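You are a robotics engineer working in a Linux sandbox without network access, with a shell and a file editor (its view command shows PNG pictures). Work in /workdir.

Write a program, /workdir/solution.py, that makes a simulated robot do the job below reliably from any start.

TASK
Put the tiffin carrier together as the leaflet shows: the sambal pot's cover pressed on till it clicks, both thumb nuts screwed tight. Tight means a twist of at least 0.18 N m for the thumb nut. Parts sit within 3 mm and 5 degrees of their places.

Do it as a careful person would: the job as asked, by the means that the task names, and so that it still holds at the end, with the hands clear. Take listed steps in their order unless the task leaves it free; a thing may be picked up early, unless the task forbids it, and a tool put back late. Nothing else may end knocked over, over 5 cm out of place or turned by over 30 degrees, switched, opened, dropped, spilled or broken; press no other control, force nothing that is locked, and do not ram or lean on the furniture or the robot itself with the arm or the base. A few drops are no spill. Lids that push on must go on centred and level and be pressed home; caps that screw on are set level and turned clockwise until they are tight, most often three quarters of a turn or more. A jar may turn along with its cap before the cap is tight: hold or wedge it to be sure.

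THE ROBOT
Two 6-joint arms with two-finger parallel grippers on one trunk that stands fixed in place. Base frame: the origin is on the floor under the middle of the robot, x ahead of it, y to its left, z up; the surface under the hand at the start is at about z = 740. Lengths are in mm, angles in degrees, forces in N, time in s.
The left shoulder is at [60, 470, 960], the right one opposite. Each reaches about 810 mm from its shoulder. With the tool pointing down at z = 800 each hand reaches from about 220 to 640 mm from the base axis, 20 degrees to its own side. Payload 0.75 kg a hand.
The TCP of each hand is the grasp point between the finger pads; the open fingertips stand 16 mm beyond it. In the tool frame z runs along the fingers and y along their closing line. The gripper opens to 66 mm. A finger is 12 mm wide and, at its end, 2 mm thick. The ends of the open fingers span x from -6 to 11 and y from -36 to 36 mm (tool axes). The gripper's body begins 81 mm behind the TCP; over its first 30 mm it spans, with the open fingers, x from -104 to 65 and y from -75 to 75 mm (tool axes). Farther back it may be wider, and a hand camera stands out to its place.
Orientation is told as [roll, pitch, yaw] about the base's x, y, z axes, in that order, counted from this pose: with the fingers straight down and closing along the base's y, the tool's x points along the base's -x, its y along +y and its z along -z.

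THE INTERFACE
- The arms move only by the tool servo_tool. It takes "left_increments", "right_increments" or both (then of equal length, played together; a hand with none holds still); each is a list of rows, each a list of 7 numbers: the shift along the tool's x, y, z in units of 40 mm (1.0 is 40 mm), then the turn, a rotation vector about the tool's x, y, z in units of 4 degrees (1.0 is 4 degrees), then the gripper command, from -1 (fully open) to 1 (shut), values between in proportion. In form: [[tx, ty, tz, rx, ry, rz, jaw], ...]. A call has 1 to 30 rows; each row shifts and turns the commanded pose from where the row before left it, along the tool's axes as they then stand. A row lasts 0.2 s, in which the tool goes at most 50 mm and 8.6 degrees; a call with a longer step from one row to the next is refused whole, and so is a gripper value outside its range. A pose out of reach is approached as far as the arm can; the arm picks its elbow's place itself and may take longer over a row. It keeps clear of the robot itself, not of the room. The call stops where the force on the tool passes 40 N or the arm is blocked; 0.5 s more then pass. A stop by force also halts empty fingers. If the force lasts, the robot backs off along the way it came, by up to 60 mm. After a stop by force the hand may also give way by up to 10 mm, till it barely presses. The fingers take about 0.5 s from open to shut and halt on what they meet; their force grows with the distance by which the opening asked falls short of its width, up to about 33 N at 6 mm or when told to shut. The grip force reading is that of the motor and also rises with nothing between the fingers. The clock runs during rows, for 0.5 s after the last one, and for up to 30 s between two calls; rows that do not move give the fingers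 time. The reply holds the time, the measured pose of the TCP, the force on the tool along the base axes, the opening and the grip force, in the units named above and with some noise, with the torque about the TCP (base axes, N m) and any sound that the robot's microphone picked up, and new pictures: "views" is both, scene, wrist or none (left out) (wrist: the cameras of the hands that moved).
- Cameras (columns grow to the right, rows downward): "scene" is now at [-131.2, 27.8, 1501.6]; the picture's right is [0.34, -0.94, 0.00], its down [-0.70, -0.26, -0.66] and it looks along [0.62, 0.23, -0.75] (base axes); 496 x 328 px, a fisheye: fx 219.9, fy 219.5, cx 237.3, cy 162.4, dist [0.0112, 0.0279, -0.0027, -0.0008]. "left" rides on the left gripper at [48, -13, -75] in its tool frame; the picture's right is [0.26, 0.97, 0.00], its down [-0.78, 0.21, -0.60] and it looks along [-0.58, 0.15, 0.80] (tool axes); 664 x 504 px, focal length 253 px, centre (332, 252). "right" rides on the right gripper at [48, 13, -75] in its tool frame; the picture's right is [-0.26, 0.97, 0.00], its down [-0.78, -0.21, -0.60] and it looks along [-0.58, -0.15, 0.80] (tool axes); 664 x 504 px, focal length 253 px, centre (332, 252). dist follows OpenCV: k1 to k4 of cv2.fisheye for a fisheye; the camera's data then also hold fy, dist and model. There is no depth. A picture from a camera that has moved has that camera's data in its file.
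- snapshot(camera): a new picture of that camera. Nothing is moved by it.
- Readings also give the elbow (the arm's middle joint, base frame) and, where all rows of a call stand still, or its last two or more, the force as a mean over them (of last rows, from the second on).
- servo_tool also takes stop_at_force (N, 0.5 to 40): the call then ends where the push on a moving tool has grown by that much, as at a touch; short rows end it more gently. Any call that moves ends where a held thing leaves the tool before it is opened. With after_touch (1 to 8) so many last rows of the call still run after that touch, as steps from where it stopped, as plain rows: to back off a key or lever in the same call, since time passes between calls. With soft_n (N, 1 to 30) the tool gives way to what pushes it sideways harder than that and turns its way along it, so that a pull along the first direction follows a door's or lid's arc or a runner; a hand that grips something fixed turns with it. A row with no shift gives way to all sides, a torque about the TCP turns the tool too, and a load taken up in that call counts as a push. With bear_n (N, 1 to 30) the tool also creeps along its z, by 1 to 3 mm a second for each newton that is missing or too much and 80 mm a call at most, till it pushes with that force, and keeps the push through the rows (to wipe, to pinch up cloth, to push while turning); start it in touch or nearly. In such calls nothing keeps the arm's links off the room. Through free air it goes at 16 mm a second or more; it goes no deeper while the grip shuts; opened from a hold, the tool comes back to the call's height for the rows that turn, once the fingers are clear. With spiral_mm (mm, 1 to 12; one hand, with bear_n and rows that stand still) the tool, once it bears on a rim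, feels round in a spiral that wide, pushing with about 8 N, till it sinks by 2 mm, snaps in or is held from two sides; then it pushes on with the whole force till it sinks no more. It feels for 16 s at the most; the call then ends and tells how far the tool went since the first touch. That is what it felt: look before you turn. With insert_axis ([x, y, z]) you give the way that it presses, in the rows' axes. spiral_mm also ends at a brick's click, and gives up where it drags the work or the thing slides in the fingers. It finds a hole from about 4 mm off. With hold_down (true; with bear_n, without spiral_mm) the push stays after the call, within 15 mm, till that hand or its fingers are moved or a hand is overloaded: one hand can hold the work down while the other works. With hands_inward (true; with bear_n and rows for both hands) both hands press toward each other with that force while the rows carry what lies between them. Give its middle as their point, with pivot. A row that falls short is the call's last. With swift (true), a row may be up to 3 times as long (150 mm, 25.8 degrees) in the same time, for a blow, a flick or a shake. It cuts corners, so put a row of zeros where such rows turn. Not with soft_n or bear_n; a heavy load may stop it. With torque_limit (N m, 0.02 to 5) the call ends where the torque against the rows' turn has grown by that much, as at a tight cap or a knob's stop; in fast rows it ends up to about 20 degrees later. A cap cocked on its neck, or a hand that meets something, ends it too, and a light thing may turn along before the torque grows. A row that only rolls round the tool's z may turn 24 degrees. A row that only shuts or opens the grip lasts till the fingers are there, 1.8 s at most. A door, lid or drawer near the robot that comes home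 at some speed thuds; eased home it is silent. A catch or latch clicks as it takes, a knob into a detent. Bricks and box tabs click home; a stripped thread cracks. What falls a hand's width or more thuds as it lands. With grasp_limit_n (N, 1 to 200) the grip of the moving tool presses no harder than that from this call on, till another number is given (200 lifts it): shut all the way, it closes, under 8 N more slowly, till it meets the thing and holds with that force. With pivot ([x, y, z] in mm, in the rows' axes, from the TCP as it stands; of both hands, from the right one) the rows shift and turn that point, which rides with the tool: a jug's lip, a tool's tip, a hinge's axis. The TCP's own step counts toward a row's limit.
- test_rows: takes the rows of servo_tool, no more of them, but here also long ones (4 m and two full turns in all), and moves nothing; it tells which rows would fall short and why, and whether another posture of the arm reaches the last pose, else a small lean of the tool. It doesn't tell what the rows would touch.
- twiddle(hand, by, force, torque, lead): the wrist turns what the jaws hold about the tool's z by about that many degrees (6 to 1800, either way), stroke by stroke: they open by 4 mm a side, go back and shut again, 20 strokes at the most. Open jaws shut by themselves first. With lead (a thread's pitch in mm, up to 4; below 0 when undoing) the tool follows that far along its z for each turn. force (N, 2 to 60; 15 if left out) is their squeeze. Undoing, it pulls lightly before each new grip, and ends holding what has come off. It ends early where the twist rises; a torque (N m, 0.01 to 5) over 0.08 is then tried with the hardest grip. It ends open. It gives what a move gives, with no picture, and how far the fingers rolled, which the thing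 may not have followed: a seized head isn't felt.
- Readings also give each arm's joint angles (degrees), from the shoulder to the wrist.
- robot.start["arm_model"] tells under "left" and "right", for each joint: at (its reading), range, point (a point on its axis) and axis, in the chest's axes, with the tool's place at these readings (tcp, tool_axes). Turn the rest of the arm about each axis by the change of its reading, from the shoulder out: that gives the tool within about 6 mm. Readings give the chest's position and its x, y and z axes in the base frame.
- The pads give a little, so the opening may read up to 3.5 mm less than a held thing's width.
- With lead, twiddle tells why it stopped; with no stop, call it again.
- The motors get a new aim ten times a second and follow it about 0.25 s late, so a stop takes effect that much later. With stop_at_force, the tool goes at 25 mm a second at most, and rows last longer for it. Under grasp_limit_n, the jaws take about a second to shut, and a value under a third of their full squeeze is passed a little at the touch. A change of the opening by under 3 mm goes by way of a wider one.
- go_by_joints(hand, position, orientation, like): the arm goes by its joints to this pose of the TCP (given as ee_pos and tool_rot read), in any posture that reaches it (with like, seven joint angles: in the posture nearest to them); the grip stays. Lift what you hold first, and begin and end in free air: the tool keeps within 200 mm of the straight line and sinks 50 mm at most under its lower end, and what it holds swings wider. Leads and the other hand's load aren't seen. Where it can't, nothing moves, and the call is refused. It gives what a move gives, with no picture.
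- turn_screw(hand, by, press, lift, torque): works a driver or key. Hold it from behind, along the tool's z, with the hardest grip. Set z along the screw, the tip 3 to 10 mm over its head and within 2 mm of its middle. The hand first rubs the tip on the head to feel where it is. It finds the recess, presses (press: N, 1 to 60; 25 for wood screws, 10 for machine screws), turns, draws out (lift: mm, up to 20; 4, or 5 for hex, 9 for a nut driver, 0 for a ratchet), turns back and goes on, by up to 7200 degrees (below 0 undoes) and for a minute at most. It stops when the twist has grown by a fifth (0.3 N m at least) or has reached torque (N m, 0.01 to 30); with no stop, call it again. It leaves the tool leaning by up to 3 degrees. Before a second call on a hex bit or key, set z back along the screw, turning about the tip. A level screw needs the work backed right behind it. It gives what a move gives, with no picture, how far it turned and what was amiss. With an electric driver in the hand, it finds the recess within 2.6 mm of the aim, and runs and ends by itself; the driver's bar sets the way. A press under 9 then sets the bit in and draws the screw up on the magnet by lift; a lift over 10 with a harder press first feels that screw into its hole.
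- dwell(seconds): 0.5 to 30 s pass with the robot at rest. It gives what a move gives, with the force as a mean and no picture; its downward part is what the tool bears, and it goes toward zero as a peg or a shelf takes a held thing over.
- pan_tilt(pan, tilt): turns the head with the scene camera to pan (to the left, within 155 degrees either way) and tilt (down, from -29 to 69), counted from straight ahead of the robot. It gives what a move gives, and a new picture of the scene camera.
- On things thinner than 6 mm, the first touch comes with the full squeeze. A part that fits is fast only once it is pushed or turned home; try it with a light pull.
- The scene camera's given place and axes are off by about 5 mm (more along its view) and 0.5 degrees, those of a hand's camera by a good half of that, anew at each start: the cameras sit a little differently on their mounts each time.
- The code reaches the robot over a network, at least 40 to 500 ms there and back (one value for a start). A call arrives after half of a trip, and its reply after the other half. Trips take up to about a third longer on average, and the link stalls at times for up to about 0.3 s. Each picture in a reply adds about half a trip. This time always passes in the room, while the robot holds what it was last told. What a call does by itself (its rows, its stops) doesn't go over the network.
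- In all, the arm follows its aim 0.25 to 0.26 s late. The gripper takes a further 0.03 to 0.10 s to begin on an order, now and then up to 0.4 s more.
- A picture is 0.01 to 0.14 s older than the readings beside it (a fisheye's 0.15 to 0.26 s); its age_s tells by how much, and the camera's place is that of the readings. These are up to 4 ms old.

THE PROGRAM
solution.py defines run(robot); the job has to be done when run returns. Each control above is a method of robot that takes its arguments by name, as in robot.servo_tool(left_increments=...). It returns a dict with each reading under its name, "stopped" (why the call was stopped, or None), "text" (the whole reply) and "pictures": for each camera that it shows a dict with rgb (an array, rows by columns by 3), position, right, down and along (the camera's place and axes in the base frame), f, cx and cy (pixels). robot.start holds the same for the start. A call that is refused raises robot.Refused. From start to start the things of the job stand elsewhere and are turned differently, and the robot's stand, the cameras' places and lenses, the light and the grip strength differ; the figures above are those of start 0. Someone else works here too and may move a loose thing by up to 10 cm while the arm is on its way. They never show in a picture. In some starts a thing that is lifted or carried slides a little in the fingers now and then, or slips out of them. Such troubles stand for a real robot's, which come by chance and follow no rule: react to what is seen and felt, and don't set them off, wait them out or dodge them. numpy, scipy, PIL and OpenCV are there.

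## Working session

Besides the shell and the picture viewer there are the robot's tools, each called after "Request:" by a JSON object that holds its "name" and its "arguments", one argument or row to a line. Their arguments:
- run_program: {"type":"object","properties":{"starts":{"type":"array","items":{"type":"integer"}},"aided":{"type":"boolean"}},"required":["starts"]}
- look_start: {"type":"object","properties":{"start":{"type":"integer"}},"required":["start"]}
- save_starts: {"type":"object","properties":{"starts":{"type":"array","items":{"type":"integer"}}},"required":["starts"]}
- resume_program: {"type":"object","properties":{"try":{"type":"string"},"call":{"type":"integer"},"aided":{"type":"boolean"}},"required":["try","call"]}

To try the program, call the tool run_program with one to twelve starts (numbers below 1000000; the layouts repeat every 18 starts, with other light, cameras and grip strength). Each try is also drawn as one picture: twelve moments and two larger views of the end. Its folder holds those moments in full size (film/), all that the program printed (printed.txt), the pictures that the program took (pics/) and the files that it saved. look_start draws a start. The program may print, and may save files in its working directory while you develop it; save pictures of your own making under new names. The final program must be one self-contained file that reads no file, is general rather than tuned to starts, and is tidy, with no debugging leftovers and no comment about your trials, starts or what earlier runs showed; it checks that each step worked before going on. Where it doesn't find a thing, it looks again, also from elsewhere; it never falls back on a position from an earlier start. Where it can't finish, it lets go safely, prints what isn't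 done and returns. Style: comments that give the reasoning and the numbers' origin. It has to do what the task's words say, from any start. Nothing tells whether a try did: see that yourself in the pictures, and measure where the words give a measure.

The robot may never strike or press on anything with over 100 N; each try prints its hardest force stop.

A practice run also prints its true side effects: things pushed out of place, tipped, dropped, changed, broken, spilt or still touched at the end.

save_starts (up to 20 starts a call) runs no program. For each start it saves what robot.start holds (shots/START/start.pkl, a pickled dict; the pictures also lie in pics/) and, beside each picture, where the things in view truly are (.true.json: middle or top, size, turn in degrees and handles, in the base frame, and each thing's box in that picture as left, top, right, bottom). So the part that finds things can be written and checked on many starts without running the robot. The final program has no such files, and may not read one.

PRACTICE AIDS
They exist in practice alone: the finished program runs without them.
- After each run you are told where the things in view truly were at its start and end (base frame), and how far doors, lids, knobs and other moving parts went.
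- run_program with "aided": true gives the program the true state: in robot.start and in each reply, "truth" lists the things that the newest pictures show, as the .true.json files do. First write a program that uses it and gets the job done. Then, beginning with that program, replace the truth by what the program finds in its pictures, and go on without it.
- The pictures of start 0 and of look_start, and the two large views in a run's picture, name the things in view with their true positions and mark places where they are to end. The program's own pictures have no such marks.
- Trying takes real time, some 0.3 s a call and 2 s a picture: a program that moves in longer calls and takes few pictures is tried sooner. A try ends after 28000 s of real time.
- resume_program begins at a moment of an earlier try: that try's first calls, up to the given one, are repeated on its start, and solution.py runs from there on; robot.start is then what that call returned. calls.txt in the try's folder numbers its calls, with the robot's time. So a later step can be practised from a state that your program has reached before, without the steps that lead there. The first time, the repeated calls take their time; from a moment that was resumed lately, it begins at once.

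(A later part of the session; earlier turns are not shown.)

```bash
cd /workdir; cat src/40_vision.py
```

```text
# ----------------------------------------------------------------------------
# Seeing: outlines are fitted to the edges in the hand cameras' pictures
# ----------------------------------------------------------------------------


def sample(image, places):
    """The image's values at these (column, row) places, an array of three axes."""
    return cv2.remap(image, places.astype(np.float32), None, cv2.INTER_LINEAR, borderMode=cv2.BORDER_REPLICATE)


def doubled(v):
    """Directions at twice their angle: the two sides of a thin line then add up."""
    return np.stack([v[..., 0] ** 2 - v[..., 1] ** 2, 2 * v[..., 0] * v[..., 1]], -1)


ODDNESS = 0.004   # a pose five standard deviations from the guess must match a tenth better
FEWEST = 12       # a fit needs so many points of the outline: twice as many as it has unknowns


class View:
    """What a hand's camera has before it at these joint readings."""

    def __init__(self, arm, reading, arms):
        self.arm, self.reading = arm, reading
        self.slip = np.zeros(6)  # what the calibration leaves over, in camera axes
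        self.screens = [(other, other.reading.copy(), hand_body(other.sign, other.width))
                        for other in arms if other is not arm]
        self.fingers = Body(fingers(arm.width))

    @property
    def camera(self):
        return self.arm.tcp_at(self.reading + self.arm.offset) @ self.arm.mount @ from_twist(self.slip)

    def project(self, points):
        """Pixels for points in camera axes."""
        return self.arm.middle + self.arm.focal * points[..., :2] / np.maximum(points[..., 2:], 1)

    def shows(self, points, others):
        """Which points (base axes) lie in the picture, not behind a hand or one of `others`."""
        camera = self.camera
        eye, local = camera[:3, 3], apply(inverse(camera), points)
        pixels = self.project(local)
        free = (local[:, 2] > 15) & np.all((pixels > 4) & (pixels < self.arm.size - 5), axis=1)
        bodies = [(camera @ inverse(self.arm.mount), self.fingers, 0.5)]
        bodies += [(arm.tcp_at(reading + arm.offset), body, 1) for arm, reading, body in self.screens]
        rays = unit(points - eye)
        for other in others:
            # Only things near a line of sight are worth the full test.
            toward = other.pose[:3, 3] - eye
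            if np.any(toward @ toward - (rays @ toward) ** 2 < other.kind.radius ** 2 + other.kind.height ** 2):
                bodies.append((other.pose, other.kind, 0.5))
        for T, body, grow in bodies:
            if free.any():
                back = inverse(T)
                free[free] = ~body.hides(apply(back, points[free]), apply(back, eye), grow)
        return free

    def edges_of(self, kind, T, others):
        """The outline's points that can be seen with the thing at T, and their share of it."""
        eye = apply(inverse(T), self.camera[:3, 3])
        edges = kind.edges(eye)
        edges = edges[~kind.hides(edges[:, :3], eye, -0.6)]
        free = self.shows(apply(T, edges[:, :3]), others)
        return edges[free], free.sum() / max(len(free), 1)

    def trace(self, edges, seen):
        """For edge points of a thing at `seen` (camera axes): their pixels, the normals
        there, and how the pixels move with a twist of the thing in its own axes."""
        points = apply(seen, edges[:, :3])
        lens = np.zeros((len(edges), 2, 3))
        lens[:, 0, 0] = lens[:, 1, 1] = 1
        lens[:, :, 2] = -points[:, :2] / points[:, 2:]
        lens = lens @ seen[:3, :3] * (self.arm.focal / points[:, 2])[:, None, None]
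        along, outward = (np.einsum("nij,nj->ni", lens, edges[:, k:k + 3]) for k in (3, 6))
        normals = unit(along)[:, ::-1] * [1, -1]
        normals *= np.where(np.sum(normals * outward, 1, keepdims=True) < 0, -1, 1)
        return self.project(points), normals, np.concatenate([lens, np.cross(edges[:, None, :3], lens)], 2)

    def tempered(self, rows, kind, seen):
        """Sums up a fit's rows (a twist's six columns first) in six rows, and weakens them:
        blur and the model's own errors shift whole edges by some 0.1 pixels or mm,
        which no number of points averages out.  That tells most on the distance."""
        rows, eye = np.linalg.qr(rows, mode="r")[:6], inverse(seen)[:3, 3]
        bias = np.hypot(0.07, 0.1 * np.linalg.norm(eye) / self.arm.focal)
        floor = np.diag(np.r_[[0.6 * bias] * 3, [bias / kind.radius] * 3] ** 2)
        floor[:3, :3] += np.outer(eye, eye) * (bias / kind.radius) ** 2
        return np.linalg.solve(np.linalg.cholesky(np.eye(6) + rows[:, :6] @ floor @ rows[:, :6].T), rows)

    def foresee(self, thing, others):
        """The weights that a Sighting of the thing would have, with edges found to a pixel."""
        edges, _ = self.edges_of(thing.kind, thing.pose, others)
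        if len(edges) < 2 * FEWEST:
            return np.zeros((6, 6))
        seen = inverse(self.camera) @ thing.pose
        _, normals, moves = self.trace(edges, seen)
        return self.tempered(np.einsum("ni,nij->nj", normals, moves), thing.kind, seen)


@functools.lru_cache(maxsize=4)
def developed(picture):
    """The picture evenly exposed, with the shadows lifted and the grain smoothed."""
    bright = np.percentile(picture.rgb[::4, ::4].max(2), 80)
    return cv2.GaussianBlur(190 * (picture.rgb.astype(np.float32) / np.float32(bright)) ** 0.8, (0, 0), 0.7)


@functools.lru_cache(maxsize=2)
def blurred(picture):
    """The picture's edge directions at full, half, quarter and eighth size."""
    levels = [doubled(picture.slopes)]
    for _ in range(3):
        levels.append(1.5 * cv2.pyrDown(levels[-1]))
    return levels


class Picture(View):
    def __init__(self, arm, data, arms):
        super().__init__(arm, joints_for(arm.shoulder, camera_pose(data) @ inverse(arm.told_mount)), arms)
        self.rgb, self.sightings = np.asarray(data["rgb"]), []
        # The direction of each pixel's edge, toward the light side; short where it is faint.
        soft = cv2.GaussianBlur(developed(self), (0, 0), 1.0)
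        both = np.stack([cv2.Sobel(soft, -1, 1, 0), cv2.Sobel(soft, -1, 0, 1)], 3) / 8
        strongest = np.take_along_axis(both, (both ** 2).sum(3).argmax(2)[:, :, None, None], 2)[:, :, 0]
        self.slopes = strongest / np.sqrt((strongest ** 2).sum(2, keepdims=True) + 2.5 ** 2)

    def shelve(self):
        """Frees the pixels; the sightings are all that is needed later."""
        self.rgb = self.slopes = None

    def agreement(self, pixels, normals, shades, blur=0):
        """Up to 1: how well the picture's edges run with the outline's, within 2 ** blur pixels."""
        if not blur:
            cosine = np.sum(sample(self.slopes, pixels) * normals, -1)
            return np.where(cosine * shades < 0, 0, cosine ** 2)
        return np.sum(sample(blurred(self)[blur], pixels / 2 ** blur) * doubled(normals), -1).clip(-0.2, 1)

    def nearest_edges(self, pixels, normals, shades, reach):
        """How far along each normal the best edge within `reach` pixels lies, and its contrast."""
        steps = np.arange(-reach - 1, reach + 1.01, 0.5)
        line = pixels[:, None] + steps[:, None] * normals[:, None]
        profile = sum(sample(developed(self), line + k * normals[:, None, ::-1] * [1, -1]) for k in (-1, 0, 1)) / 3
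        change = profile[:, 2:] - profile[:, :-2]
        contrast = np.where(shades[:, None] * change.sum(2) < 0, 0, np.linalg.norm(change, axis=2))
        left, peak, right = contrast[:, :-2], contrast[:, 1:-1], contrast[:, 2:]
        merit = np.sqrt(peak) * ((peak > left) & (peak >= right)) * np.exp(-0.5 * (steps[2:-2] / reach) ** 2)
        best = np.arange(len(pixels)), merit.argmax(1)
        left, peak, right = left[best], peak[best], right[best]
        between = np.clip(0.5 * (left - right) / (left - 2 * peak + right - 1e-9), -1, 1)
        return steps[2:-2][best[1]] + 0.5 * between, peak * (merit[best] > 0)


def hunt(picture, kind, T, doubt, others, rng):
    """The pose within the doubt (a covariance, own axes) whose outline lies best on edges.

    A swarm of poses is bred from its best members, first on blurred edges, then on sharper ones."""
    edges, _ = picture.edges_of(kind, T, others)
    if len(edges) < FEWEST:
        return T
    edges, seen = edges[::len(edges) // 110 + 1], inverse(picture.camera) @ T
    _, normals, moves = picture.trace(edges, seen)
    slopes, belief = np.einsum("ni,nij->nj", normals, moves), np.linalg.inv(doubt)
    stiffness = slopes.T @ slopes / len(slopes)   # a twist's mean square shift of the edges
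    coarsest = int(np.clip(np.log2(np.sqrt(np.sum(stiffness * doubt)) / 1.5), 0, 3))
    swarm = rng.standard_normal((600, 6)) @ np.linalg.cholesky(doubt).T * rng.uniform(0, 1.5, (600, 1))
    for blur in np.repeat(np.arange(coarsest, -1, -1), 3):
        turns = seen[:3, :3] @ Rotation.from_rotvec(swarm[:, 3:]).as_matrix()
        pixels = picture.project(edges[:, :3] @ turns.transpose(0, 2, 1) + apply(seen, swarm[:, :3])[:, None])
        merit = picture.agreement(pixels, normals, edges[:, 9], blur).mean(1) - ODDNESS * np.sum(swarm @ belief * swarm, 1)
        best = swarm[np.argsort(-merit)[:24]]
        step = np.linalg.cholesky(np.linalg.inv(6 * stiffness / 4 ** blur + 4 * belief))
        swarm = np.vstack([best, np.repeat(best, 10, axis=0) + rng.standard_normal((240, 6)) @ step.T * rng.uniform(0.3, 2, (240, 1))])
    return T @ from_twist(best[0])


class Sighting:
    """One thing's outline fitted in one picture, beginning at the pose `start`.

    `seen` is its pose in camera axes.  A further twist of it in its own axes has
    the misfit `weights @ twist - target`, in standard deviations.  `match` is the
    share of the outline in view that lies on an edge, `share` how much is in view."""

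    def __init__(self, picture, kind, start, guess, doubt, others):
        self.picture, self.pose, self.match, self.merit = picture, start, 0.0, -np.inf
        camera, belief = picture.camera, np.linalg.inv(doubt)
        for turn, reach in enumerate((2.5, 2, 1.5, 1.5)):
            if turn % 2 == 0:
                edges, self.share = picture.edges_of(kind, self.pose, others)
            if len(edges) < FEWEST:
                return
            self.seen, away = inverse(camera) @ self.pose, to_twist(inverse(guess) @ self.pose)
            pixels, normals, moves = picture.trace(edges, self.seen)
            gaps, contrast = picture.nearest_edges(pixels, normals, edges[:, 9], reach)
            slopes, twist = np.einsum("ni,nij->nj", normals, moves), np.zeros(6)
            for k in range(4):
                # A clear edge is found to about 0.3 pixels; stray ones count for less and less.
                trust = np.clip(contrast / 12, 0, 1) * (contrast > 2.5) / 0.3 ** 2
                trust /= 1 + ((gaps - slopes @ twist) / max(0.3, reach / (2 + k))) ** 2
                twist = np.linalg.solve(slopes.T * trust @ slopes + belief, slopes.T * trust @ gaps - belief @ away)
            self.pose = self.pose @ from_twist(twist)
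        aligned = picture.agreement((pixels + gaps[:, None] * normals)[None], normals, 0)[0] > 0.3
        # Close to the lens the model's own errors of 0.2 mm are more than a pixel.
        near = np.maximum(0.75, 0.25 * np.linalg.norm(moves[:, 0, :3], axis=1))
        self.hits = (np.abs(gaps - slopes @ twist) < near) & (contrast > 2.5) & aligned
        self.match = min(self.hits.mean() / kind.plain, 1)
        self.merit = self.match - ODDNESS * (away + twist) @ belief @ (away + twist)
        rows = picture.tempered(np.c_[slopes, gaps] * np.sqrt(trust)[:, None], kind, self.seen)
        self.weights, self.target = rows[:, :6], rows[:, 6]
        self.stay, self.misfit = None, None

    @property
    def is_good(self):
        return self.match > 0.55 and self.merit > 0.45


def best_sighting(picture, kind, guess, doubt, others, rng):
    """Fits from the guess itself and from up to three hunts; a very good fit ends it early."""
    best = Sighting(picture, kind, guess, guess, doubt, others)
    for _ in range(3):
        if best.merit > 0.85 or best.share < 0.02:
            break
        found = Sighting(picture, kind, hunt(picture, kind, guess, doubt, others, rng), guess, doubt, others)
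        again = np.abs(apply(found.pose, kind.points[::20]) - apply(best.pose, kind.points[::20])).max() < 1
        best = max(best, found, key=lambda sighting: sighting.merit)
        if again:
            break
    return best


# What is not known of an arm at the start: the task gives 2 to 6 degrees for the
# tool, made up by the joints' zeros, and some mm and 0.3 degrees for the camera.
CALIBRATION_DOUBT = np.r_[1.5, 1, 1, 3, 2, 3, spread((2.5, 2.5, 3.5), 0.3)]
SLIP_DOUBT = spread(0.3, 0.1)


class Adjustment:
    """One round of least squares over each arm's joint offsets and camera mount, each
    picture's slip and each stay's pose.  It moves them all to what best explains the
    sightings, and then tells how sure they are."""

    def __init__(self, arms, pictures, stays):
        stays = [*stays, *[s.stay for picture in pictures for s in picture.sightings]]
        stays = list(dict.fromkeys(stays + [stay.base for stay in stays if stay.base]))
        self.slots, self.size = {}, 0
        for item in [*arms, *pictures, *stays]:
            self.slots[item] = self.size + np.arange(12 if item in arms else 6)
            self.size += len(self.slots[item])
        normal, pull = np.zeros((self.size, self.size)), np.zeros(self.size)

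        def add(items, rows, misfit, weight):
            slot = self.slot(items)
            normal[np.ix_(slot, slot)] += rows.T @ weight @ rows
            pull[slot] -= rows.T @ weight @ misfit

        for arm in arms:
            away = np.r_[arm.offset, to_twist(inverse(arm.told_mount) @ arm.mount)]
            add([arm], np.eye(12), away, np.diag(CALIBRATION_DOUBT ** -2))
        for stay in stays:
            # A thing may lean on a rim or a peg, so a guess that is far off loses its weight.
            away = to_twist(inverse(stay.expected) @ stay.pose)
            weight = np.linalg.inv(stay.doubt + np.diag(away ** 2) / 4)
            if stay.base:
                add([stay, stay.base], np.c_[np.eye(6), -adjoint(inverse(stay.guess))], away, weight)
            else:
                add([stay], np.eye(6), away, weight)
        for picture in pictures:
            add([picture], np.eye(6), picture.slip, np.diag(SLIP_DOUBT ** -2))
            for s, (local, slopes) in zip(picture.sightings, self.links(picture, [s.stay for s in picture.sightings])):
                misfit = s.weights @ to_twist(inverse(s.seen) @ local) - s.target
                # A sighting counts in full at first, and less if it then stays at odds with the rest.
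                s.misfit = 0 if s.misfit is None else misfit @ misfit
                add([picture.arm, picture, s.stay], s.weights @ slopes, misfit, np.eye(6) / (1 + s.misfit / 25))
        self.factor = cho_factor(normal, check_finite=False)
        step = cho_solve(self.factor, pull, check_finite=False)
        for arm in arms:
            arm.offset = arm.offset + step[self.slots[arm]][:6]
            arm.mount = arm.mount @ from_twist(step[self.slots[arm]][6:])
        for picture in pictures:
            picture.slip = picture.slip + step[self.slots[picture]]
        for stay in stays:
            stay.pose = stay.pose @ from_twist(step[self.slots[stay]])

    def slot(self, items):
        return np.concatenate([self.slots[item] for item in items])

    @staticmethod
    def links(picture, stays):
        """Each stay's pose in camera axes, and how that moves with the unknowns of arm, picture and stay."""
        arm, back = picture.arm, inverse(picture.camera)
        slopes = np.c_[adjoint(back) @ jacobian(arm.shoulder, picture.reading + arm.offset), np.eye(6), np.eye(6)]
        return [(back @ stay.pose, np.c_[-adjoint(inverse(back @ stay.pose)) @ slopes, np.eye(6)]) for stay in stays]

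    def covariance(self, *items):
        slot = self.slot(items)
        return cho_solve(self.factor, 1.0 * (np.arange(self.size)[:, None] == slot), check_finite=False)[slot]

    def doubt(self, picture, stay):
        """How unsure a stay's pose is as this camera sees it."""
        _, slopes = self.links(picture, [stay])[0]
        return slopes @ self.covariance(picture.arm, picture, stay) @ slopes.T
```

```bash
cd /workdir; cat src/50_room.py
```

```text
# ----------------------------------------------------------------------------
# Keeping clear, and getting about
# ----------------------------------------------------------------------------

PLATFORM = 185, 590, 840   # the front, the side and the top of the slab that the arms stand on
FOREARM_RADIUS = 55
ELBOW_ROOM = 15       # both arms stray, so they are kept so many mm farther from each other than from things


def beside_forearm(frame, points):
    """How far these points are from the forearm that begins at this frame."""
    x, y, z = apply(inverse(frame), points).T
    return np.sqrt((x - x.clip(0, FOREARM)) ** 2 + y ** 2 + z ** 2) - FOREARM_RADIUS


class Clearance:
    """Tells for joint angles how near the arm, and its load, come to anything else.

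    `shapes` are pairs of a kind and a pose.  The `other` arm counts where it is, and with
    its hand rolled by each of the angles `rolls`."""

    def __init__(self, arm, opening, shapes, other=None, rolls=(0,)):
        self.arm, self.other, self.body = arm, other, hand_body(arm.sign, opening)
        self.points = np.vstack([apply(T, kind.points) for kind, T in shapes] + [np.zeros((1, 3))])
        self.load = apply(arm.grip, arm.held.kind.points[::2]) if arm.held else np.zeros((1, 3))
        # A wall may stand right beside the slab or the table, which ends 310 mm or more beyond a tray's middle.
        self.wall = max([PLATFORM[1]] + [arm.sign * T[1, 3] + 290 for kind, T in shapes if kind is TRAY])
        if other:
            frames, hand = joint_frames(other.shoulder, other.q), hand_body(other.sign, max(other.width, other.opening))
            self.other_hand = np.vstack([apply(frames[-1] @ about(2, roll), hand.points) for roll in rolls])
            self.other_forearm = apply(frames[2], np.linspace((0, 0, 0), (FOREARM, 0, 0), 16))

    def tree(self):
        return cKDTree(self.points)

    def of_hand(self, T):
        """The hand's part, without the table.  Its bulk is less well known than
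        the fingers are, and swings wider, so it is taken as 5 mm larger."""
        x, y, z = apply(T, self.body.corners.reshape(-1, 3)).T
        room = min(np.maximum(x - PLATFORM[0], z - PLATFORM[2]).min(), x.min() - 60, self.wall - np.abs(y).max(), 40.0)
        local = apply(inverse(T), self.points)
        local = local[np.all(np.abs(local + [20, 0, 110]) < [130, 120, 170], axis=1)]
        if not len(local):
            return room
        gaps = self.body.distance(local).min(1)
        return min(gaps[:-4].min(), gaps[-4:].min() - 5, room)

    def of_forearm(self, q):
        """The forearm's part.  Its elbow swings outward when the hand is drawn in."""
        elbow = joint_frames(self.arm.shoulder, q)[2]
        return min(beside_forearm(elbow, self.points[::3]).min(), self.wall - abs(elbow[1, 3]) - FOREARM_RADIUS)

    def between_arms(self, q):
        frames = joint_frames(self.arm.shoulder, q)
        if not self.other or np.linalg.norm(self.other_hand[0] - frames[-1][:3, 3]) > 600:
            return 40.0
        least = 40.0 + ELBOW_ROOM
        for points, girth in ((self.other_hand, 0), (self.other_forearm, FOREARM_RADIUS)):
            local = apply(inverse(frames[-1]), points)
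            least = min(least, min(self.body.distance(local).min(), beside_forearm(frames[2], points).min()) - girth)
            if self.arm.held:
                least = min(least, cdist(local[::3], self.load[::3]).min() - girth - 5)
        return least - ELBOW_ROOM

    def __call__(self, q):
        frames = joint_frames(self.arm.shoulder, q)
        load = apply(frames[-1], self.load)
        x, y, z = np.vstack([apply(frames[-1], self.body.corners.reshape(-1, 3)), load]).T
        # The table lies below, and a wall stands behind it.
        return min(self.of_hand(frames[-1]), self.tree.query(load, distance_upper_bound=40)[0].min(),
                   self.of_forearm(q), self.between_arms(q),
                   z.min() - TRAY_FLOOR, 820 - x.max(), self.wall - np.abs(y).max())

    def along(self, way, floor):
        """The least clearance on the way through these joint angles; the test ends below `floor`."""
        least = 40.0
        for a, b in zip(way, way[1:]):
            # A degree of each joint moves the hand by at most about so many mm.
            count = int(np.linalg.norm((b - a) * [11, 11, 8, 4, 4, 2]) / 18) + 1
            for k in range(count):
                least = min(least, self(a + (b - a) * (k + 1) / count))
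                if least < floor:
                    return least
        return least


def raised(arm, q, height):
    """The joint angles for the same pose lifted to this height, and drawn in as far as that needs."""
    T = arm.tcp_at(q)
    T[2, 3] = max(T[2, 3], height)
    inward = unit((arm.shoulder - T[:3, 3]) * [1, 1, 0])
    found = (arm.reach(shift(*inward * mm) @ T) for mm in range(0, 200, 10))
    return next((q for q in found if q is not None), q)


def ways_between(arm, start, goal):
    """Ways to the goal's joint angles, the short ones first: straight; lifted at one end or both;
    and with a step back along the fingers, or toward the arm's own side, at one end."""
    def asides(q):
        T = arm.tcp_at(q)
        found = map(arm.reach, (T @ shift(z=-70), shift(y=80 * arm.sign) @ T, shift(x=-60, y=50 * arm.sign) @ T, shift(x=60) @ T))
        return [q for q in found if q is not None]

    yield [goal]
    for first, last in [(start, goal), *[(q, goal) for q in asides(start)], *[(start, q) for q in asides(goal)]]:
        for height in (860, 930, 1000, 1070):
            up, over = raised(arm, first, height), raised(arm, last, height)
            drawn_in = (up + over) / 2 + [0, -25, 20, 0, 5, 0]
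            for middle in ([up], [over], [up, over], [up, drawn_in, over]):
                yield [first, *middle, last, goal]


def route(arm, goal, clearance):
    """Joint angles to pass on the way to the goal's: the shortest way that keeps 20 mm
    clear, or else the clearest.  None if every way comes too near to something."""
    if clearance(goal) < 0:
        return None
    enough = min(20, clearance(arm.q) - 1, clearance(goal) - 1)
    best, most = None, min(8, enough - 3)
    for count, way in enumerate(ways_between(arm, arm.q, goal)):
        least = clearance.along([arm.q, *way], most)
        if least > most:
            best, most = way, least
        if most >= enough or best and count >= 16:   # steps aside are for need only
            break
    return best


# ----------------------------------------------------------------------------
# The room: the arms, the things, and the pictures that tell where they are
# ----------------------------------------------------------------------------

# This line of sight from a hand's camera (tool axes) passes well clear of the fingers.
SIGHT = unit(np.array([-0.27, 0, 0.96]))
CALIBRATED = spread(0.8, 0.25)   # how far a calibrated camera may be from where it is thought to be
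PLAY = spread((0.6, 0.6, 0.4), (0.4, 0.4, 0.6))   # an eye is 1 mm wider than its rod all round


def standing(mm, degrees):
    """The doubt of a thing on a level floor: it may only shift and turn."""
    return spread((mm, mm, 0.3), (0.2, 0.2, degrees))


class Room:
    def __init__(self, robot, things):
        self.robot = robot
        self.arms = [Arm(robot, "left"), Arm(robot, "right")]
        self.arms[0].other, self.arms[1].other = self.arms[::-1]
        self.things, self.pictures, self.belief = list(things), [], None
        self.front = None      # the x of the table's front edge
        self.site = None       # where the carrier is to be built
        self.frame, self.fitted = None, []   # the carrier as far as it is built
        self.rng = np.random.default_rng(0)
        self.failures = 0      # of the present step; with each, chance has more say in the choice of a grasp

    def known(self, *but):
        return [thing for thing in self.things if thing.stay and thing not in but]

    def shapes(self, *but):
        return [(thing.kind, thing.pose) for thing in self.known(*but)]

    def furniture(self):
        return [(thing.kind, thing.pose) for thing in self.known() if thing.kind in (TRAY, RACK, LEAFLET)]

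    def top(self):
        """The carrier's uppermost tier or its lid, which shows well, in a list of one or none."""
        return [thing for thing in self.fitted if thing.kind.outline in (tier_outline, lid_outline)][-1:]

    def floor_at(self, place):
        for tray in self.known():
            if tray.kind is TRAY and np.all(np.abs(apply(inverse(tray.pose), (*place[:2], 0))[:2]) < (150, 160)):
                return TRAY_FLOOR
        return TABLE

    def footing(self, kind, T, mm, degrees):
        """The guess and the doubt for a thing that rests at about T.  It stands level on the
        floor there, unless it is so near to a tray's rim that it may lean on it."""
        floor, points = self.floor_at(T[:3, 3]), apply(T, kind.points)
        leans = any(cdist(apply(tray.pose, TRAY.points), points).min() < 9 for tray in self.known() if tray.kind is TRAY)
        if leans or abs(T[2, 3] - floor) > 7 or tilt(T) > 4:
            return T, spread((mm, mm, 2), (1.5, 1.5, degrees))
        return shift(*T[:2, 3], floor) @ about(2, heading(T)), standing(mm, degrees)

    def clearance(self, arm):
        return Clearance(arm, max(arm.width, arm.opening), self.shapes(arm.held), arm.other)

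    def travel(self, arm, goal):
        """Takes the arm to these joint angles, with the other one out of the way."""
        self.park(arm.other)
        way = route(arm, goal, self.clearance(arm))
        if way is None:
            raise Trouble(f"there is no clear way for the {arm.side} arm")
        arm.go(way)

    def make_way(self, arm, down, up):
        """Parks the other arm if it is near where this hand is about to go, straight down and up."""
        clearance = Clearance(arm, max(arm.width, arm.opening) + 8, [], arm.other)
        way = [joints_for(arm.shoulder, shift(z=z) @ arm.tcp) for z in np.linspace(-down, up, 9)]
        if min(clearance.between_arms(q) for q in [arm.q, *way]) < 3:
            log('   MAKE WAY')
            self.park(arm.other)

    @staticmethod
    def parking(arm):
        """High over the arm's own corner of the table."""
        return shift(310, 400 * arm.sign, 1020) @ DOWN

    def is_parked(self, arm):
        return np.linalg.norm(arm.miss(self.parking(arm))[:3]) < 40

    def park(self, arm):
        if not self.is_parked(arm):
            way = route(arm, joints_for(arm.shoulder, self.parking(arm)), self.clearance(arm))
            if way is None:
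                raise Trouble(f"there is no clear way back for the {arm.side} arm")
            arm.go(way)

    def renew(self, thing, T, doubt):
        """The thing has moved or may have, so earlier pictures no longer tell where it is."""
        thing.stay = Stay(T, doubt)

    def stir(self, mm=1.0, degrees=0.7):
        """The carrier has been touched and may have slid by about so much."""
        frame = self.frame
        self.renew(frame, shift(*frame.pose[:2, 3], TABLE) @ about(2, heading(frame.pose)), standing(mm, degrees))
        for thing in self.fitted:
            thing.stay = Stay(thing.seat, PLAY, frame.stay)

    def adjust(self, *fresh, rounds=1):
        pictures = [picture for picture in self.pictures if picture.sightings]
        # The first pictures, from all over the table, and the latest are enough for the calibration.
        pictures = list(dict.fromkeys([*pictures[:26], *pictures[-36:], *fresh]))
        return [Adjustment(self.arms, pictures, [thing.stay for thing in self.known()]) for _ in range(rounds)][-1]

    def photograph(self, arm):
        picture = Picture(arm, self.robot.snapshot(camera=arm.side)["pictures"][arm.side], self.arms)
        self.pictures.append(picture)
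        return picture

    def sight(self, picture, thing):
        """Fits the thing's outline where it should be, and failing that in a wider round."""
        if thing.holder:
            thing.holder.grip = inverse(thing.holder.tcp) @ thing.stay.pose
        doubt = self.adjust(picture).doubt(picture, thing.stay) + np.diag(spread(0.2, 0.1) ** 2)
        for wider in (1.5, 4):
            record(self, picture, thing, doubt * wider ** 2)
            sighting = best_sighting(picture, thing.kind, thing.stay.pose, doubt * wider ** 2, self.known(thing), self.rng)
            log('   look', self.pictures.index(picture), picture.arm.side, thing.name, 'match %.2f share %.2f' % (sighting.match, sighting.share), to_twist(inverse(thing.stay.pose) @ sighting.pose) * [1, 1, 1, 57, 57, 57] if sighting.match else '', 'sd %.1f' % np.sqrt(np.trace(doubt[:3, :3])))
            if sighting.is_good:
                sighting.stay = thing.stay
                picture.sightings.append(sighting)
                return True
        return False

    def look(self, arm, things):
        """Takes a picture and returns those of the things that are found in it."""
        picture = self.photograph(arm)
        found = [thing for thing in things if self.sight(picture, thing)]
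        self.belief = self.adjust(rounds=3)
        for thing in things:
            if thing.holder:
                thing.holder.grip = inverse(thing.holder.tcp) @ thing.stay.pose
        keep(self, picture, things, found)
        picture.shelve()
        return found

    def viewpoints(self, arm, point):
        """Joint angles, drawn by lot, from which the arm's camera has this point before it."""
        toward = point - arm.shoulder
        facing_it, clearance = about(2, np.degrees(np.arctan2(toward[1], toward[0]))), self.clearance(arm)
        for lean, side, yaw, far in self.rng.uniform((-5, -45, -170, 115), (70, 45, 170, 270), (600, 4)):
            turn = (facing_it @ about(1, -lean) @ about(0, side) @ about(2, yaw) @ DOWN)[:3, :3]
            q = arm.reach(pose(turn, point - turn @ (arm.mount[:3, 3] + far * SIGHT)), 3)
            if q is not None and clearance(q) > 15:
                yield q

    def measure(self, thing, bases, points, within, movers, views=1):
        """Looks till it is known within so many mm how these points of the thing (its axes)
        lie to the last of `bases`; the other bases help to find that one.

        Each time the view is taken that promises most.  The arms `movers` go where they
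        are needed.  The thing has to show in at least so many `views`."""
        pair, seen, still = [thing, *bases[-1:]], [], list(self.arms)
        places = apply(thing.pose, points)
        moves = np.array([np.hstack([sign * adjoint(shift(*-place) @ part.pose)[:3] for part, sign in zip(pair, (1, -1))])
                          for place in places]) * [[1], [1], [0.5]]

        def blur(covariance):
            return np.sqrt(np.einsum("kij,jl,kil->k", moves, covariance, moves).max())

        def promise(arm, q):
            view = View(arm, q - arm.offset, self.arms)
            weights = block_diag(*[view.foresee(part, self.known(part)) for part in pair])
            camera = np.vstack([adjoint(inverse(part.pose) @ view.camera) for part in pair]) * CALIBRATED
            gain = covariance @ weights.T
            noise = np.eye(len(weights)) + weights @ (covariance + camera @ camera.T) @ weights.T
            # Going somewhere has to be worth a sixth of the error, and more if it is far.
            effort = np.abs(q - arm.q).sum()
            return blur(covariance - gain @ np.linalg.solve(noise, gain.T)) * (1 + 0.15 * (effort > 0) + effort / 2500)

        self.belief = self.adjust()
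        for _ in range(views + 5):
            covariance = self.belief.covariance(*[part.stay for part in pair])
            if blur(covariance) < within and seen.count(thing) >= views and pair[-1] in seen:
                log('  measured blur %.2f' % blur(covariance), *[truth(self, part) for part in pair])
                return
            choices = [(promise(arm, arm.q), arm, arm.q) for arm in still]
            if not choices or min(choice[0] for choice in choices) > min(within, 0.9 * blur(covariance)):
                choices += [(promise(arm, q), arm, q) for arm in movers
                            for q in itertools.islice(self.viewpoints(arm, places.mean(0)), 40)]
            for hope, arm, q in sorted(choices, key=lambda choice: choice[0])[:6]:
                way = route(arm, q, self.clearance(arm)) if np.any(q != arm.q) else []
                if way is not None:
                    log('   view', arm.side, 'blur %.2f -> %.2f' % (blur(covariance), hope), 'moves' if way else 'stays')
                    arm.go(way)
                    seen += self.look(arm, [*bases, thing])
                    still = [other for other in still if other is not arm]
                    break
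        if thing not in seen or pair[-1] not in seen or blur(self.belief.covariance(*[part.stay for part in pair])) > 2 * within:
            raise Trouble(f"the {thing.name if thing not in seen else pair[-1].name} is not to be seen where it should be")
```

```bash
cd /workdir; cat src/60_finding.py
```

```text
# ----------------------------------------------------------------------------
# Finding the things
# ----------------------------------------------------------------------------

CELL = 2.5   # mm; the plan of the table has cells of this size
PLAN = np.stack(np.meshgrid(np.arange(140, 880, CELL), np.arange(-660, 660, CELL), indexing="ij"), -1)


class Plan:
    """The edges in some pictures, laid onto level planes over the table and averaged.  Only
    an edge that truly lies at a plane's height falls on the same spot from every side."""

    def __init__(self, pictures, blur):
        self.pictures, self.blur, self.layers = pictures, blur, {}

    def layer(self, z):
        if z not in self.layers:
            points = np.dstack([PLAN, np.full(PLAN.shape[:2], z)])
            total, weights = 0, 0.01
            for picture in self.pictures:
                local = apply(inverse(picture.camera), points)
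                pixels = picture.project(local).astype(np.float32)
                slopes = sample(picture.slopes, pixels)
                across = np.stack([np.sum(slopes * step, -1) for step in np.gradient(pixels, axis=(0, 1))], -1)
                shown = picture.shows(points[::4, ::4].reshape(-1, 3), []).reshape(points[::4, ::4].shape[:2])
                weight = cv2.resize(np.float32(shown), points.shape[1::-1]) * (300 / np.linalg.norm(local, axis=2)) ** 3
                total += doubled(unit(across)) * (np.sum(slopes ** 2, -1) * weight)[..., None]
                weights += weight
            self.layers[z] = cv2.GaussianBlur(np.float32(total / weights[..., None]), (0, 0), self.blur / CELL)
        return self.layers[z]

    def likely(self, kind, floor, angles):
        """Poses at which the kind's outline, as seen from above, lies on edges; the best first."""
        eye = np.array([0.01, 0.01, 1e5])
        edges = kind.edges(eye)
        edges = edges[(np.abs(edges[:, 5]) < 0.1) & ~kind.hides(edges[:, :3], eye, -0.6)]
        edges = edges[::len(edges) // 80 + 1]
        rim, (rows, columns) = int(np.abs(edges[:, :2]).sum(1).max() / CELL) + 1, PLAN.shape[:2]
        heights = np.round((floor + edges[:, 2]) / 3) * 3
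        layers = {z: np.pad(self.layer(z), [(rim, rim), (rim, rim), (0, 0)]) for z in set(heights)}
        best, turn = np.zeros((2, rows, columns), np.float32)
        for angle in angles:
            cells = np.round(apply(about(2, angle), edges[:, :3])[:, :2] / CELL).astype(int) + rim
            normals = np.float32(doubled(apply(about(2, angle + 90), edges[:, 3:6])))
            mark = sum(cv2.transform(layers[z][i:i + rows, j:j + columns], normal[None])
                       for (i, j), z, normal in zip(cells, heights, normals)) / len(edges)
            turn[mark > best], best = angle, np.maximum(best, mark)
        while best.max() > 0.08:
            cell = np.unravel_index(best.argmax(), best.shape)
            yield shift(*PLAN[cell], floor) @ about(2, float(turn[cell]))
            best[np.linalg.norm(PLAN - PLAN[cell], axis=2) < 8 + kind.radius / 4] = 0

    def front_edge(self):
        """The x of the table's edge: the nearest long line along y that is almost as clear as any.
        Whatever else may be taken for it lies on the table, so a mistake is on the safe side."""
        lines = self.layer(TABLE)[PLAN[:, 0, 0] < 340][:, np.abs(PLAN[0, :, 1]) < 420, 0]
        marks = cv2.dilate(lines, np.ones((5, 1))).mean(1)   # the table may stand a little askew
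        return PLAN[np.argmax(marks > 0.8 * marks.max()) + 2, 0, 0]


ON_A_FLOOR = (TABLE + TRAY_FLOOR) / 2
# Colours as log(red / green) and log(green / blue), taken from pictures under several lights.
TINTS = {SLOTTED_TIER: (-0.1, 0.24), PLAIN_TIER: (0.2, 0.7), SEATED_TIER: (0.24, 0.07)}
RED = 0.65   # by the first of those figures the divider and the cover lie over 0.8, all else under 0.5
# From these poses an arm sees its half of the table: x, y to its own side, z, and turns about z, y and x.
OUTLOOKS = np.array([(330, 300, 1010, 0, 0, 0), (430, 300, 1010, 0, -5, 0), (420, 430, 1000, -90, 5, 0),
                     (440, 280, 1000, -90, -12, 0), (400, 150, 1010, -50, -12, 0), (330, 110, 1010, 0, 0, -15),
                     (480, 130, 1020, 0, -15, -15)])


def look_around(room):
    """Pictures of the whole table; after the first time, from poses that differ by lot."""
    pictures, stray = [], np.array([40, 40, 15, 25, 8, 8]) * bool(room.pictures)
    for arm in room.arms:
        room.park(arm.other)
        arm.set_opening(OPEN)
        for outlook in OUTLOOKS + stray * room.rng.uniform(-1, 1, OUTLOOKS.shape):
            x, y, z, yaw, lean, roll = outlook * [1, arm.sign, 1, arm.sign, 1, arm.sign]
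            q = arm.reach(shift(x, y, z) @ about(2, yaw) @ about(1, lean) @ about(0, roll) @ DOWN)
            way = None if q is None else route(arm, q, room.clearance(arm))
            if way:
                arm.go(way)
                pictures.append(room.photograph(arm))
        room.park(arm)
    return pictures


def clearest(pictures, kind, T, others, count):
    """The pictures that show most of a thing at T, and from nearest: at least half of it from 600 mm."""
    marks = {picture: picture.edges_of(kind, T, others)[1] ** 2 / np.linalg.norm(picture.camera[:3, 3] - T[:3, 3])
             for picture in pictures}
    return [picture for picture in sorted(pictures, key=marks.get)[::-1][:count] if marks[picture] > 0.5 ** 2 / 600]


def tint(pictures, kind, T, others=()):
    """The colour of a thing's body at T, between its foot and its rim."""
    points, colours = kind.points[np.abs(kind.points[:, 2] / kind.height - 0.51) < 0.36], [np.zeros((1, 3))]
    for picture in pictures:
        front = apply(T, points[~kind.hides(points, apply(inverse(T), picture.camera[:3, 3]), -0.3)])
        front = front[picture.shows(front, others)]
        if len(front):
            colours.append(sample(picture.rgb, picture.project(apply(inverse(picture.camera), front))[None])[0])
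    return np.median(-np.diff(np.log(np.vstack(colours) + 4.0)), axis=0)


def calibrate(room, pictures):
    """The hands are read some degrees wrong, so the pictures do not agree at first.  The tiers
    and the lid are plain enough in single pictures; finding them in all others puts that right."""
    rough, finds = np.diag(spread((5, 5, 10), (3, 3, 7)) ** 2), []
    for picture in pictures:
        plan = Plan([picture], 4)
        for kind in (PLAIN_TIER, LID):
            for T in itertools.islice(plan.likely(kind, ON_A_FLOOR, range(0, 180, 10)), 2):
                sighting = best_sighting(picture, kind, T, rough, [], room.rng)
                if sighting.merit > 0.7 and sighting.share > 0.6:
                    finds.append((sighting, kind))
    for first, kind in sorted(finds, key=lambda find: -find[0].merit):
        T = first.picture.camera @ first.seen
        thing = next((thing for thing in room.things if thing.kind.outline is kind.outline and not thing.stay), None)
        if thing and all(np.linalg.norm((other.pose - T)[:2, 3]) > 80 for other in room.known()):
            room.renew(thing, shift(*T[:2, 3], ON_A_FLOOR) @ about(2, heading(T)), spread((40, 40, 2.5), (0.5, 0.5, 10)))
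            first.stay = thing.stay
            first.picture.sightings.append(first)
            room.adjust(rounds=3)
            # Pictures taken in much the same posture are wrong in the same way, so they come first.
            views = sorted(clearest(pictures, kind, thing.pose, room.known(thing), 9), key=lambda view: (
                view.arm is not first.picture.arm, np.abs(view.reading - first.picture.reading).sum()))
            if sum(room.sight(view, thing) for view in views if view is not first.picture) < 2:
                for picture in pictures:
                    picture.sightings = [s for s in picture.sightings if s.stay is not thing.stay]
                thing.stay = None
            room.adjust(rounds=3)


def find_furniture(room, plan):
    """The table's edge, the trays and the leaflet, which all stand about square to the robot; and the rack."""
    room.front = plan.front_edge()
    room.things = [thing for thing in room.things if thing.kind in GRASPS]
    for kind, name, count in ((TRAY, "tray", 2), (LEAFLET, "leaflet", 1)):
        places = []
        for T in plan.likely(kind, TABLE, np.arange(-24, 24, 1.5)):
            if all(np.linalg.norm((T - other)[:2, 3]) > 290 for other in places):
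                places.append(T)
                room.things.append(Thing(name, kind))
                room.renew(room.things[-1], T, standing(4, 1))
            if len(places) == count:
                break
    # Now it is known which floor each thing stands on.
    for thing in room.known():
        if thing.kind in GRASPS:
            thing.stay.expect(*room.footing(thing.kind, thing.pose, 40, 10))
        if thing.kind is DIVIDER:
            room.things.append(Thing("rack", RACK))
            room.renew(room.things[-1], level(thing.pose), standing(1, 1))
    room.adjust(rounds=3)


def best_place(room, plan, kind, hints, floors, suits=lambda T: True):
    """Tries an outline at the hints and at the likeliest free places on these floors.  Returns a mark
    up to 1 for how well several pictures agree on the best of them, and that pose; None if on none."""
    others = room.known()
    taken = cKDTree(np.vstack([apply(other.pose, other.kind.points) for other in others if other.kind in GRASPS] + [[0, 0, 0]]))
    angles = [0] if kind.period == ROUND else range(0, kind.period, 5)
    body = kind.points[kind.points[:, 2] > min(8, kind.height / 2)]

    def free(floor):
        places = (T for T in itertools.islice(plan.likely(kind, floor, angles), 60) if T[0, 3] > room.front - 60 and suits(T))
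        return itertools.islice((T for T in places if np.mean(taken.query(apply(T, body))[0] < 6) < 0.25), 6)

    best, most, doubt = None, 0.56, np.diag(spread((2.5, 2.5, 3), (1.5, 1.5, 3)) ** 2)
    for T in itertools.chain(hints, *map(free, floors)):
        views = clearest(plan.pictures, kind, T, others, 4)
        if kind.upright in (DIVIDER, COVER) and tint(views, kind.upright, T @ kind.rest, others)[0] < RED:
            continue
        merits = [best_sighting(view, kind, T, doubt, others, room.rng).merit for view in views]
        mark = sum(sorted(np.clip(merits, 0, 1))[-3:]) / np.clip(len(views), 2, 3)
        log('   place', T[:3, 3], 'mark %.2f' % mark, len(views))
        if mark > most:
            best, most = T, mark
        if most > 0.8:
            break
    return most, best


def search(room, plan, thing):
    """A lost thing may be on the table, on a tray or on top of the carrier, or have fallen over."""
    floors = [ON_A_FLOOR] + [top.pose[2, 3] + (9 if top.kind is LID else 4) for top in room.top() if thing.kind.radius < 60]
    log('search', thing.name)
    mark, T = best_place(room, plan, thing.kind, thing.hints, floors)
    if mark < 0.8 and thing.hints and thing.kind in FALLEN:
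        lying = best_place(room, plan, FALLEN[thing.kind], [], floors[:1])
        if lying[0] > mark:
            thing.kind, T = FALLEN[thing.kind], lying[1]
    if T is not None:
        room.renew(thing, T, spread((4, 4, 3), (1, 1, 5)))
        for picture in clearest(plan.pictures, thing.kind, T, room.known(thing), 4):
            room.sight(picture, thing)
        room.adjust(rounds=2)
        thing.stay.expect(*room.footing(thing.kind, thing.pose, 10, 10))


def find_carrier(room, plan):
    """Finds the carrier again by its uppermost big part.  It is moved by 100 mm at most;
    what looks like it from farther off is a loose tier."""
    top = (room.top() or [room.frame])[0]
    before, seat = top.pose, inverse(room.frame.pose) @ top.pose
    stays = {thing: thing.stay for thing in [room.frame, *room.fitted]}
    for thing in stays:
        thing.stay = None
    _, T = best_place(room, plan, top.kind, [before], [before[2, 3]], lambda T: np.linalg.norm((T - before)[:3, 3]) < 125)
    for thing, stay in stays.items():
        thing.stay = stay
    if T is not None:
        room.frame.stay.pose = nearest_twin(top.kind, T, before) @ inverse(seat)
        room.stir(4, 4)
        for picture in clearest(plan.pictures, top.kind, top.pose, room.known(top), 4):
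            room.sight(picture, top)


def tell_apart(tiers, pictures):
    """The tiers have one outline; the stays of those just found are dealt out by colour."""
    stays = [tier.stay for tier in tiers]
    tints = {stay: tint(clearest(pictures, PLAIN_TIER, stay.pose, [], 5), PLAIN_TIER, stay.pose) for stay in stays if stay}
    order = min(itertools.permutations(stays), key=lambda order: sum(
        np.sum((tints[stay] - TINTS[tier.kind]) ** 2) for tier, stay in zip(tiers, order) if stay))
    for tier, stay in zip(tiers, order):
        tier.stay = stay


def refine(room):
    """Close pictures with the wrist turned in many ways tell how each camera sits on its hand."""
    big = [thing for thing in room.known() if thing.kind in (*TINTS, LID)]
    for arm in room.arms:
        mark = min(big, key=lambda thing: np.linalg.norm(thing.pose[:2, 3] - (380, 220 * arm.sign)))
        choices, taken = list(itertools.islice(room.viewpoints(arm, mark.pose[:3, 3]), 40)), [arm.q]
        for _ in range(5):
            taken.append(max(choices + [arm.q], key=lambda q: min(np.linalg.norm((q - old) * [1, 1, 1, 1, 1, 0.6]) for old in taken)))
        for q in sorted(taken[1:], key=lambda q: q[5]):
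            way = route(arm, q, room.clearance(arm))
            if way:
                arm.go(way)
                room.look(arm, big)
        room.park(arm)
    log('REFINED', *['\n  %s %s' % (thing.name, truth(room, thing)) for thing in big], *['\n  %s' % np.r_[a.offset, to_twist(inverse(a.told_mount) @ a.mount)[:3]] for a in room.arms])


def survey(room):
    """Finds all things anew, and looks up to three times for any that are missing."""
    for thing in room.known(room.frame, *room.fitted):
        if thing.kind in GRASPS:
            thing.hints, thing.stay, thing.kind = [thing.pose, *thing.hints[-3:]], None, thing.kind.upright
    for again in range(3):
        lost = [thing for thing in room.things if not thing.stay]
        pictures, first = look_around(room), room.front is None
        if first:
            calibrate(room, pictures)
            if len(room.known()) < 2:
                continue
            find_furniture(room, Plan(pictures, 3))
        plan = Plan(pictures, 2.5)
        if room.frame and not again:
            find_carrier(room, plan)
        for thing in lost:
            if not thing.stay:
                search(room, plan, thing)
        tell_apart([thing for thing in lost if thing.kind in TINTS], pictures)
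        room.adjust(rounds=3)
        if first:
            refine(room)
            find_furniture(room, Plan(pictures, 3))
        for picture in pictures:
            picture.shelve()
        log('SURVEY', room.front, *['\n  %s %s' % (thing.name, truth(room, thing) if thing.stay else 'LOST') for thing in room.things])
        if len(room.known()) == len(room.things):
            return
```

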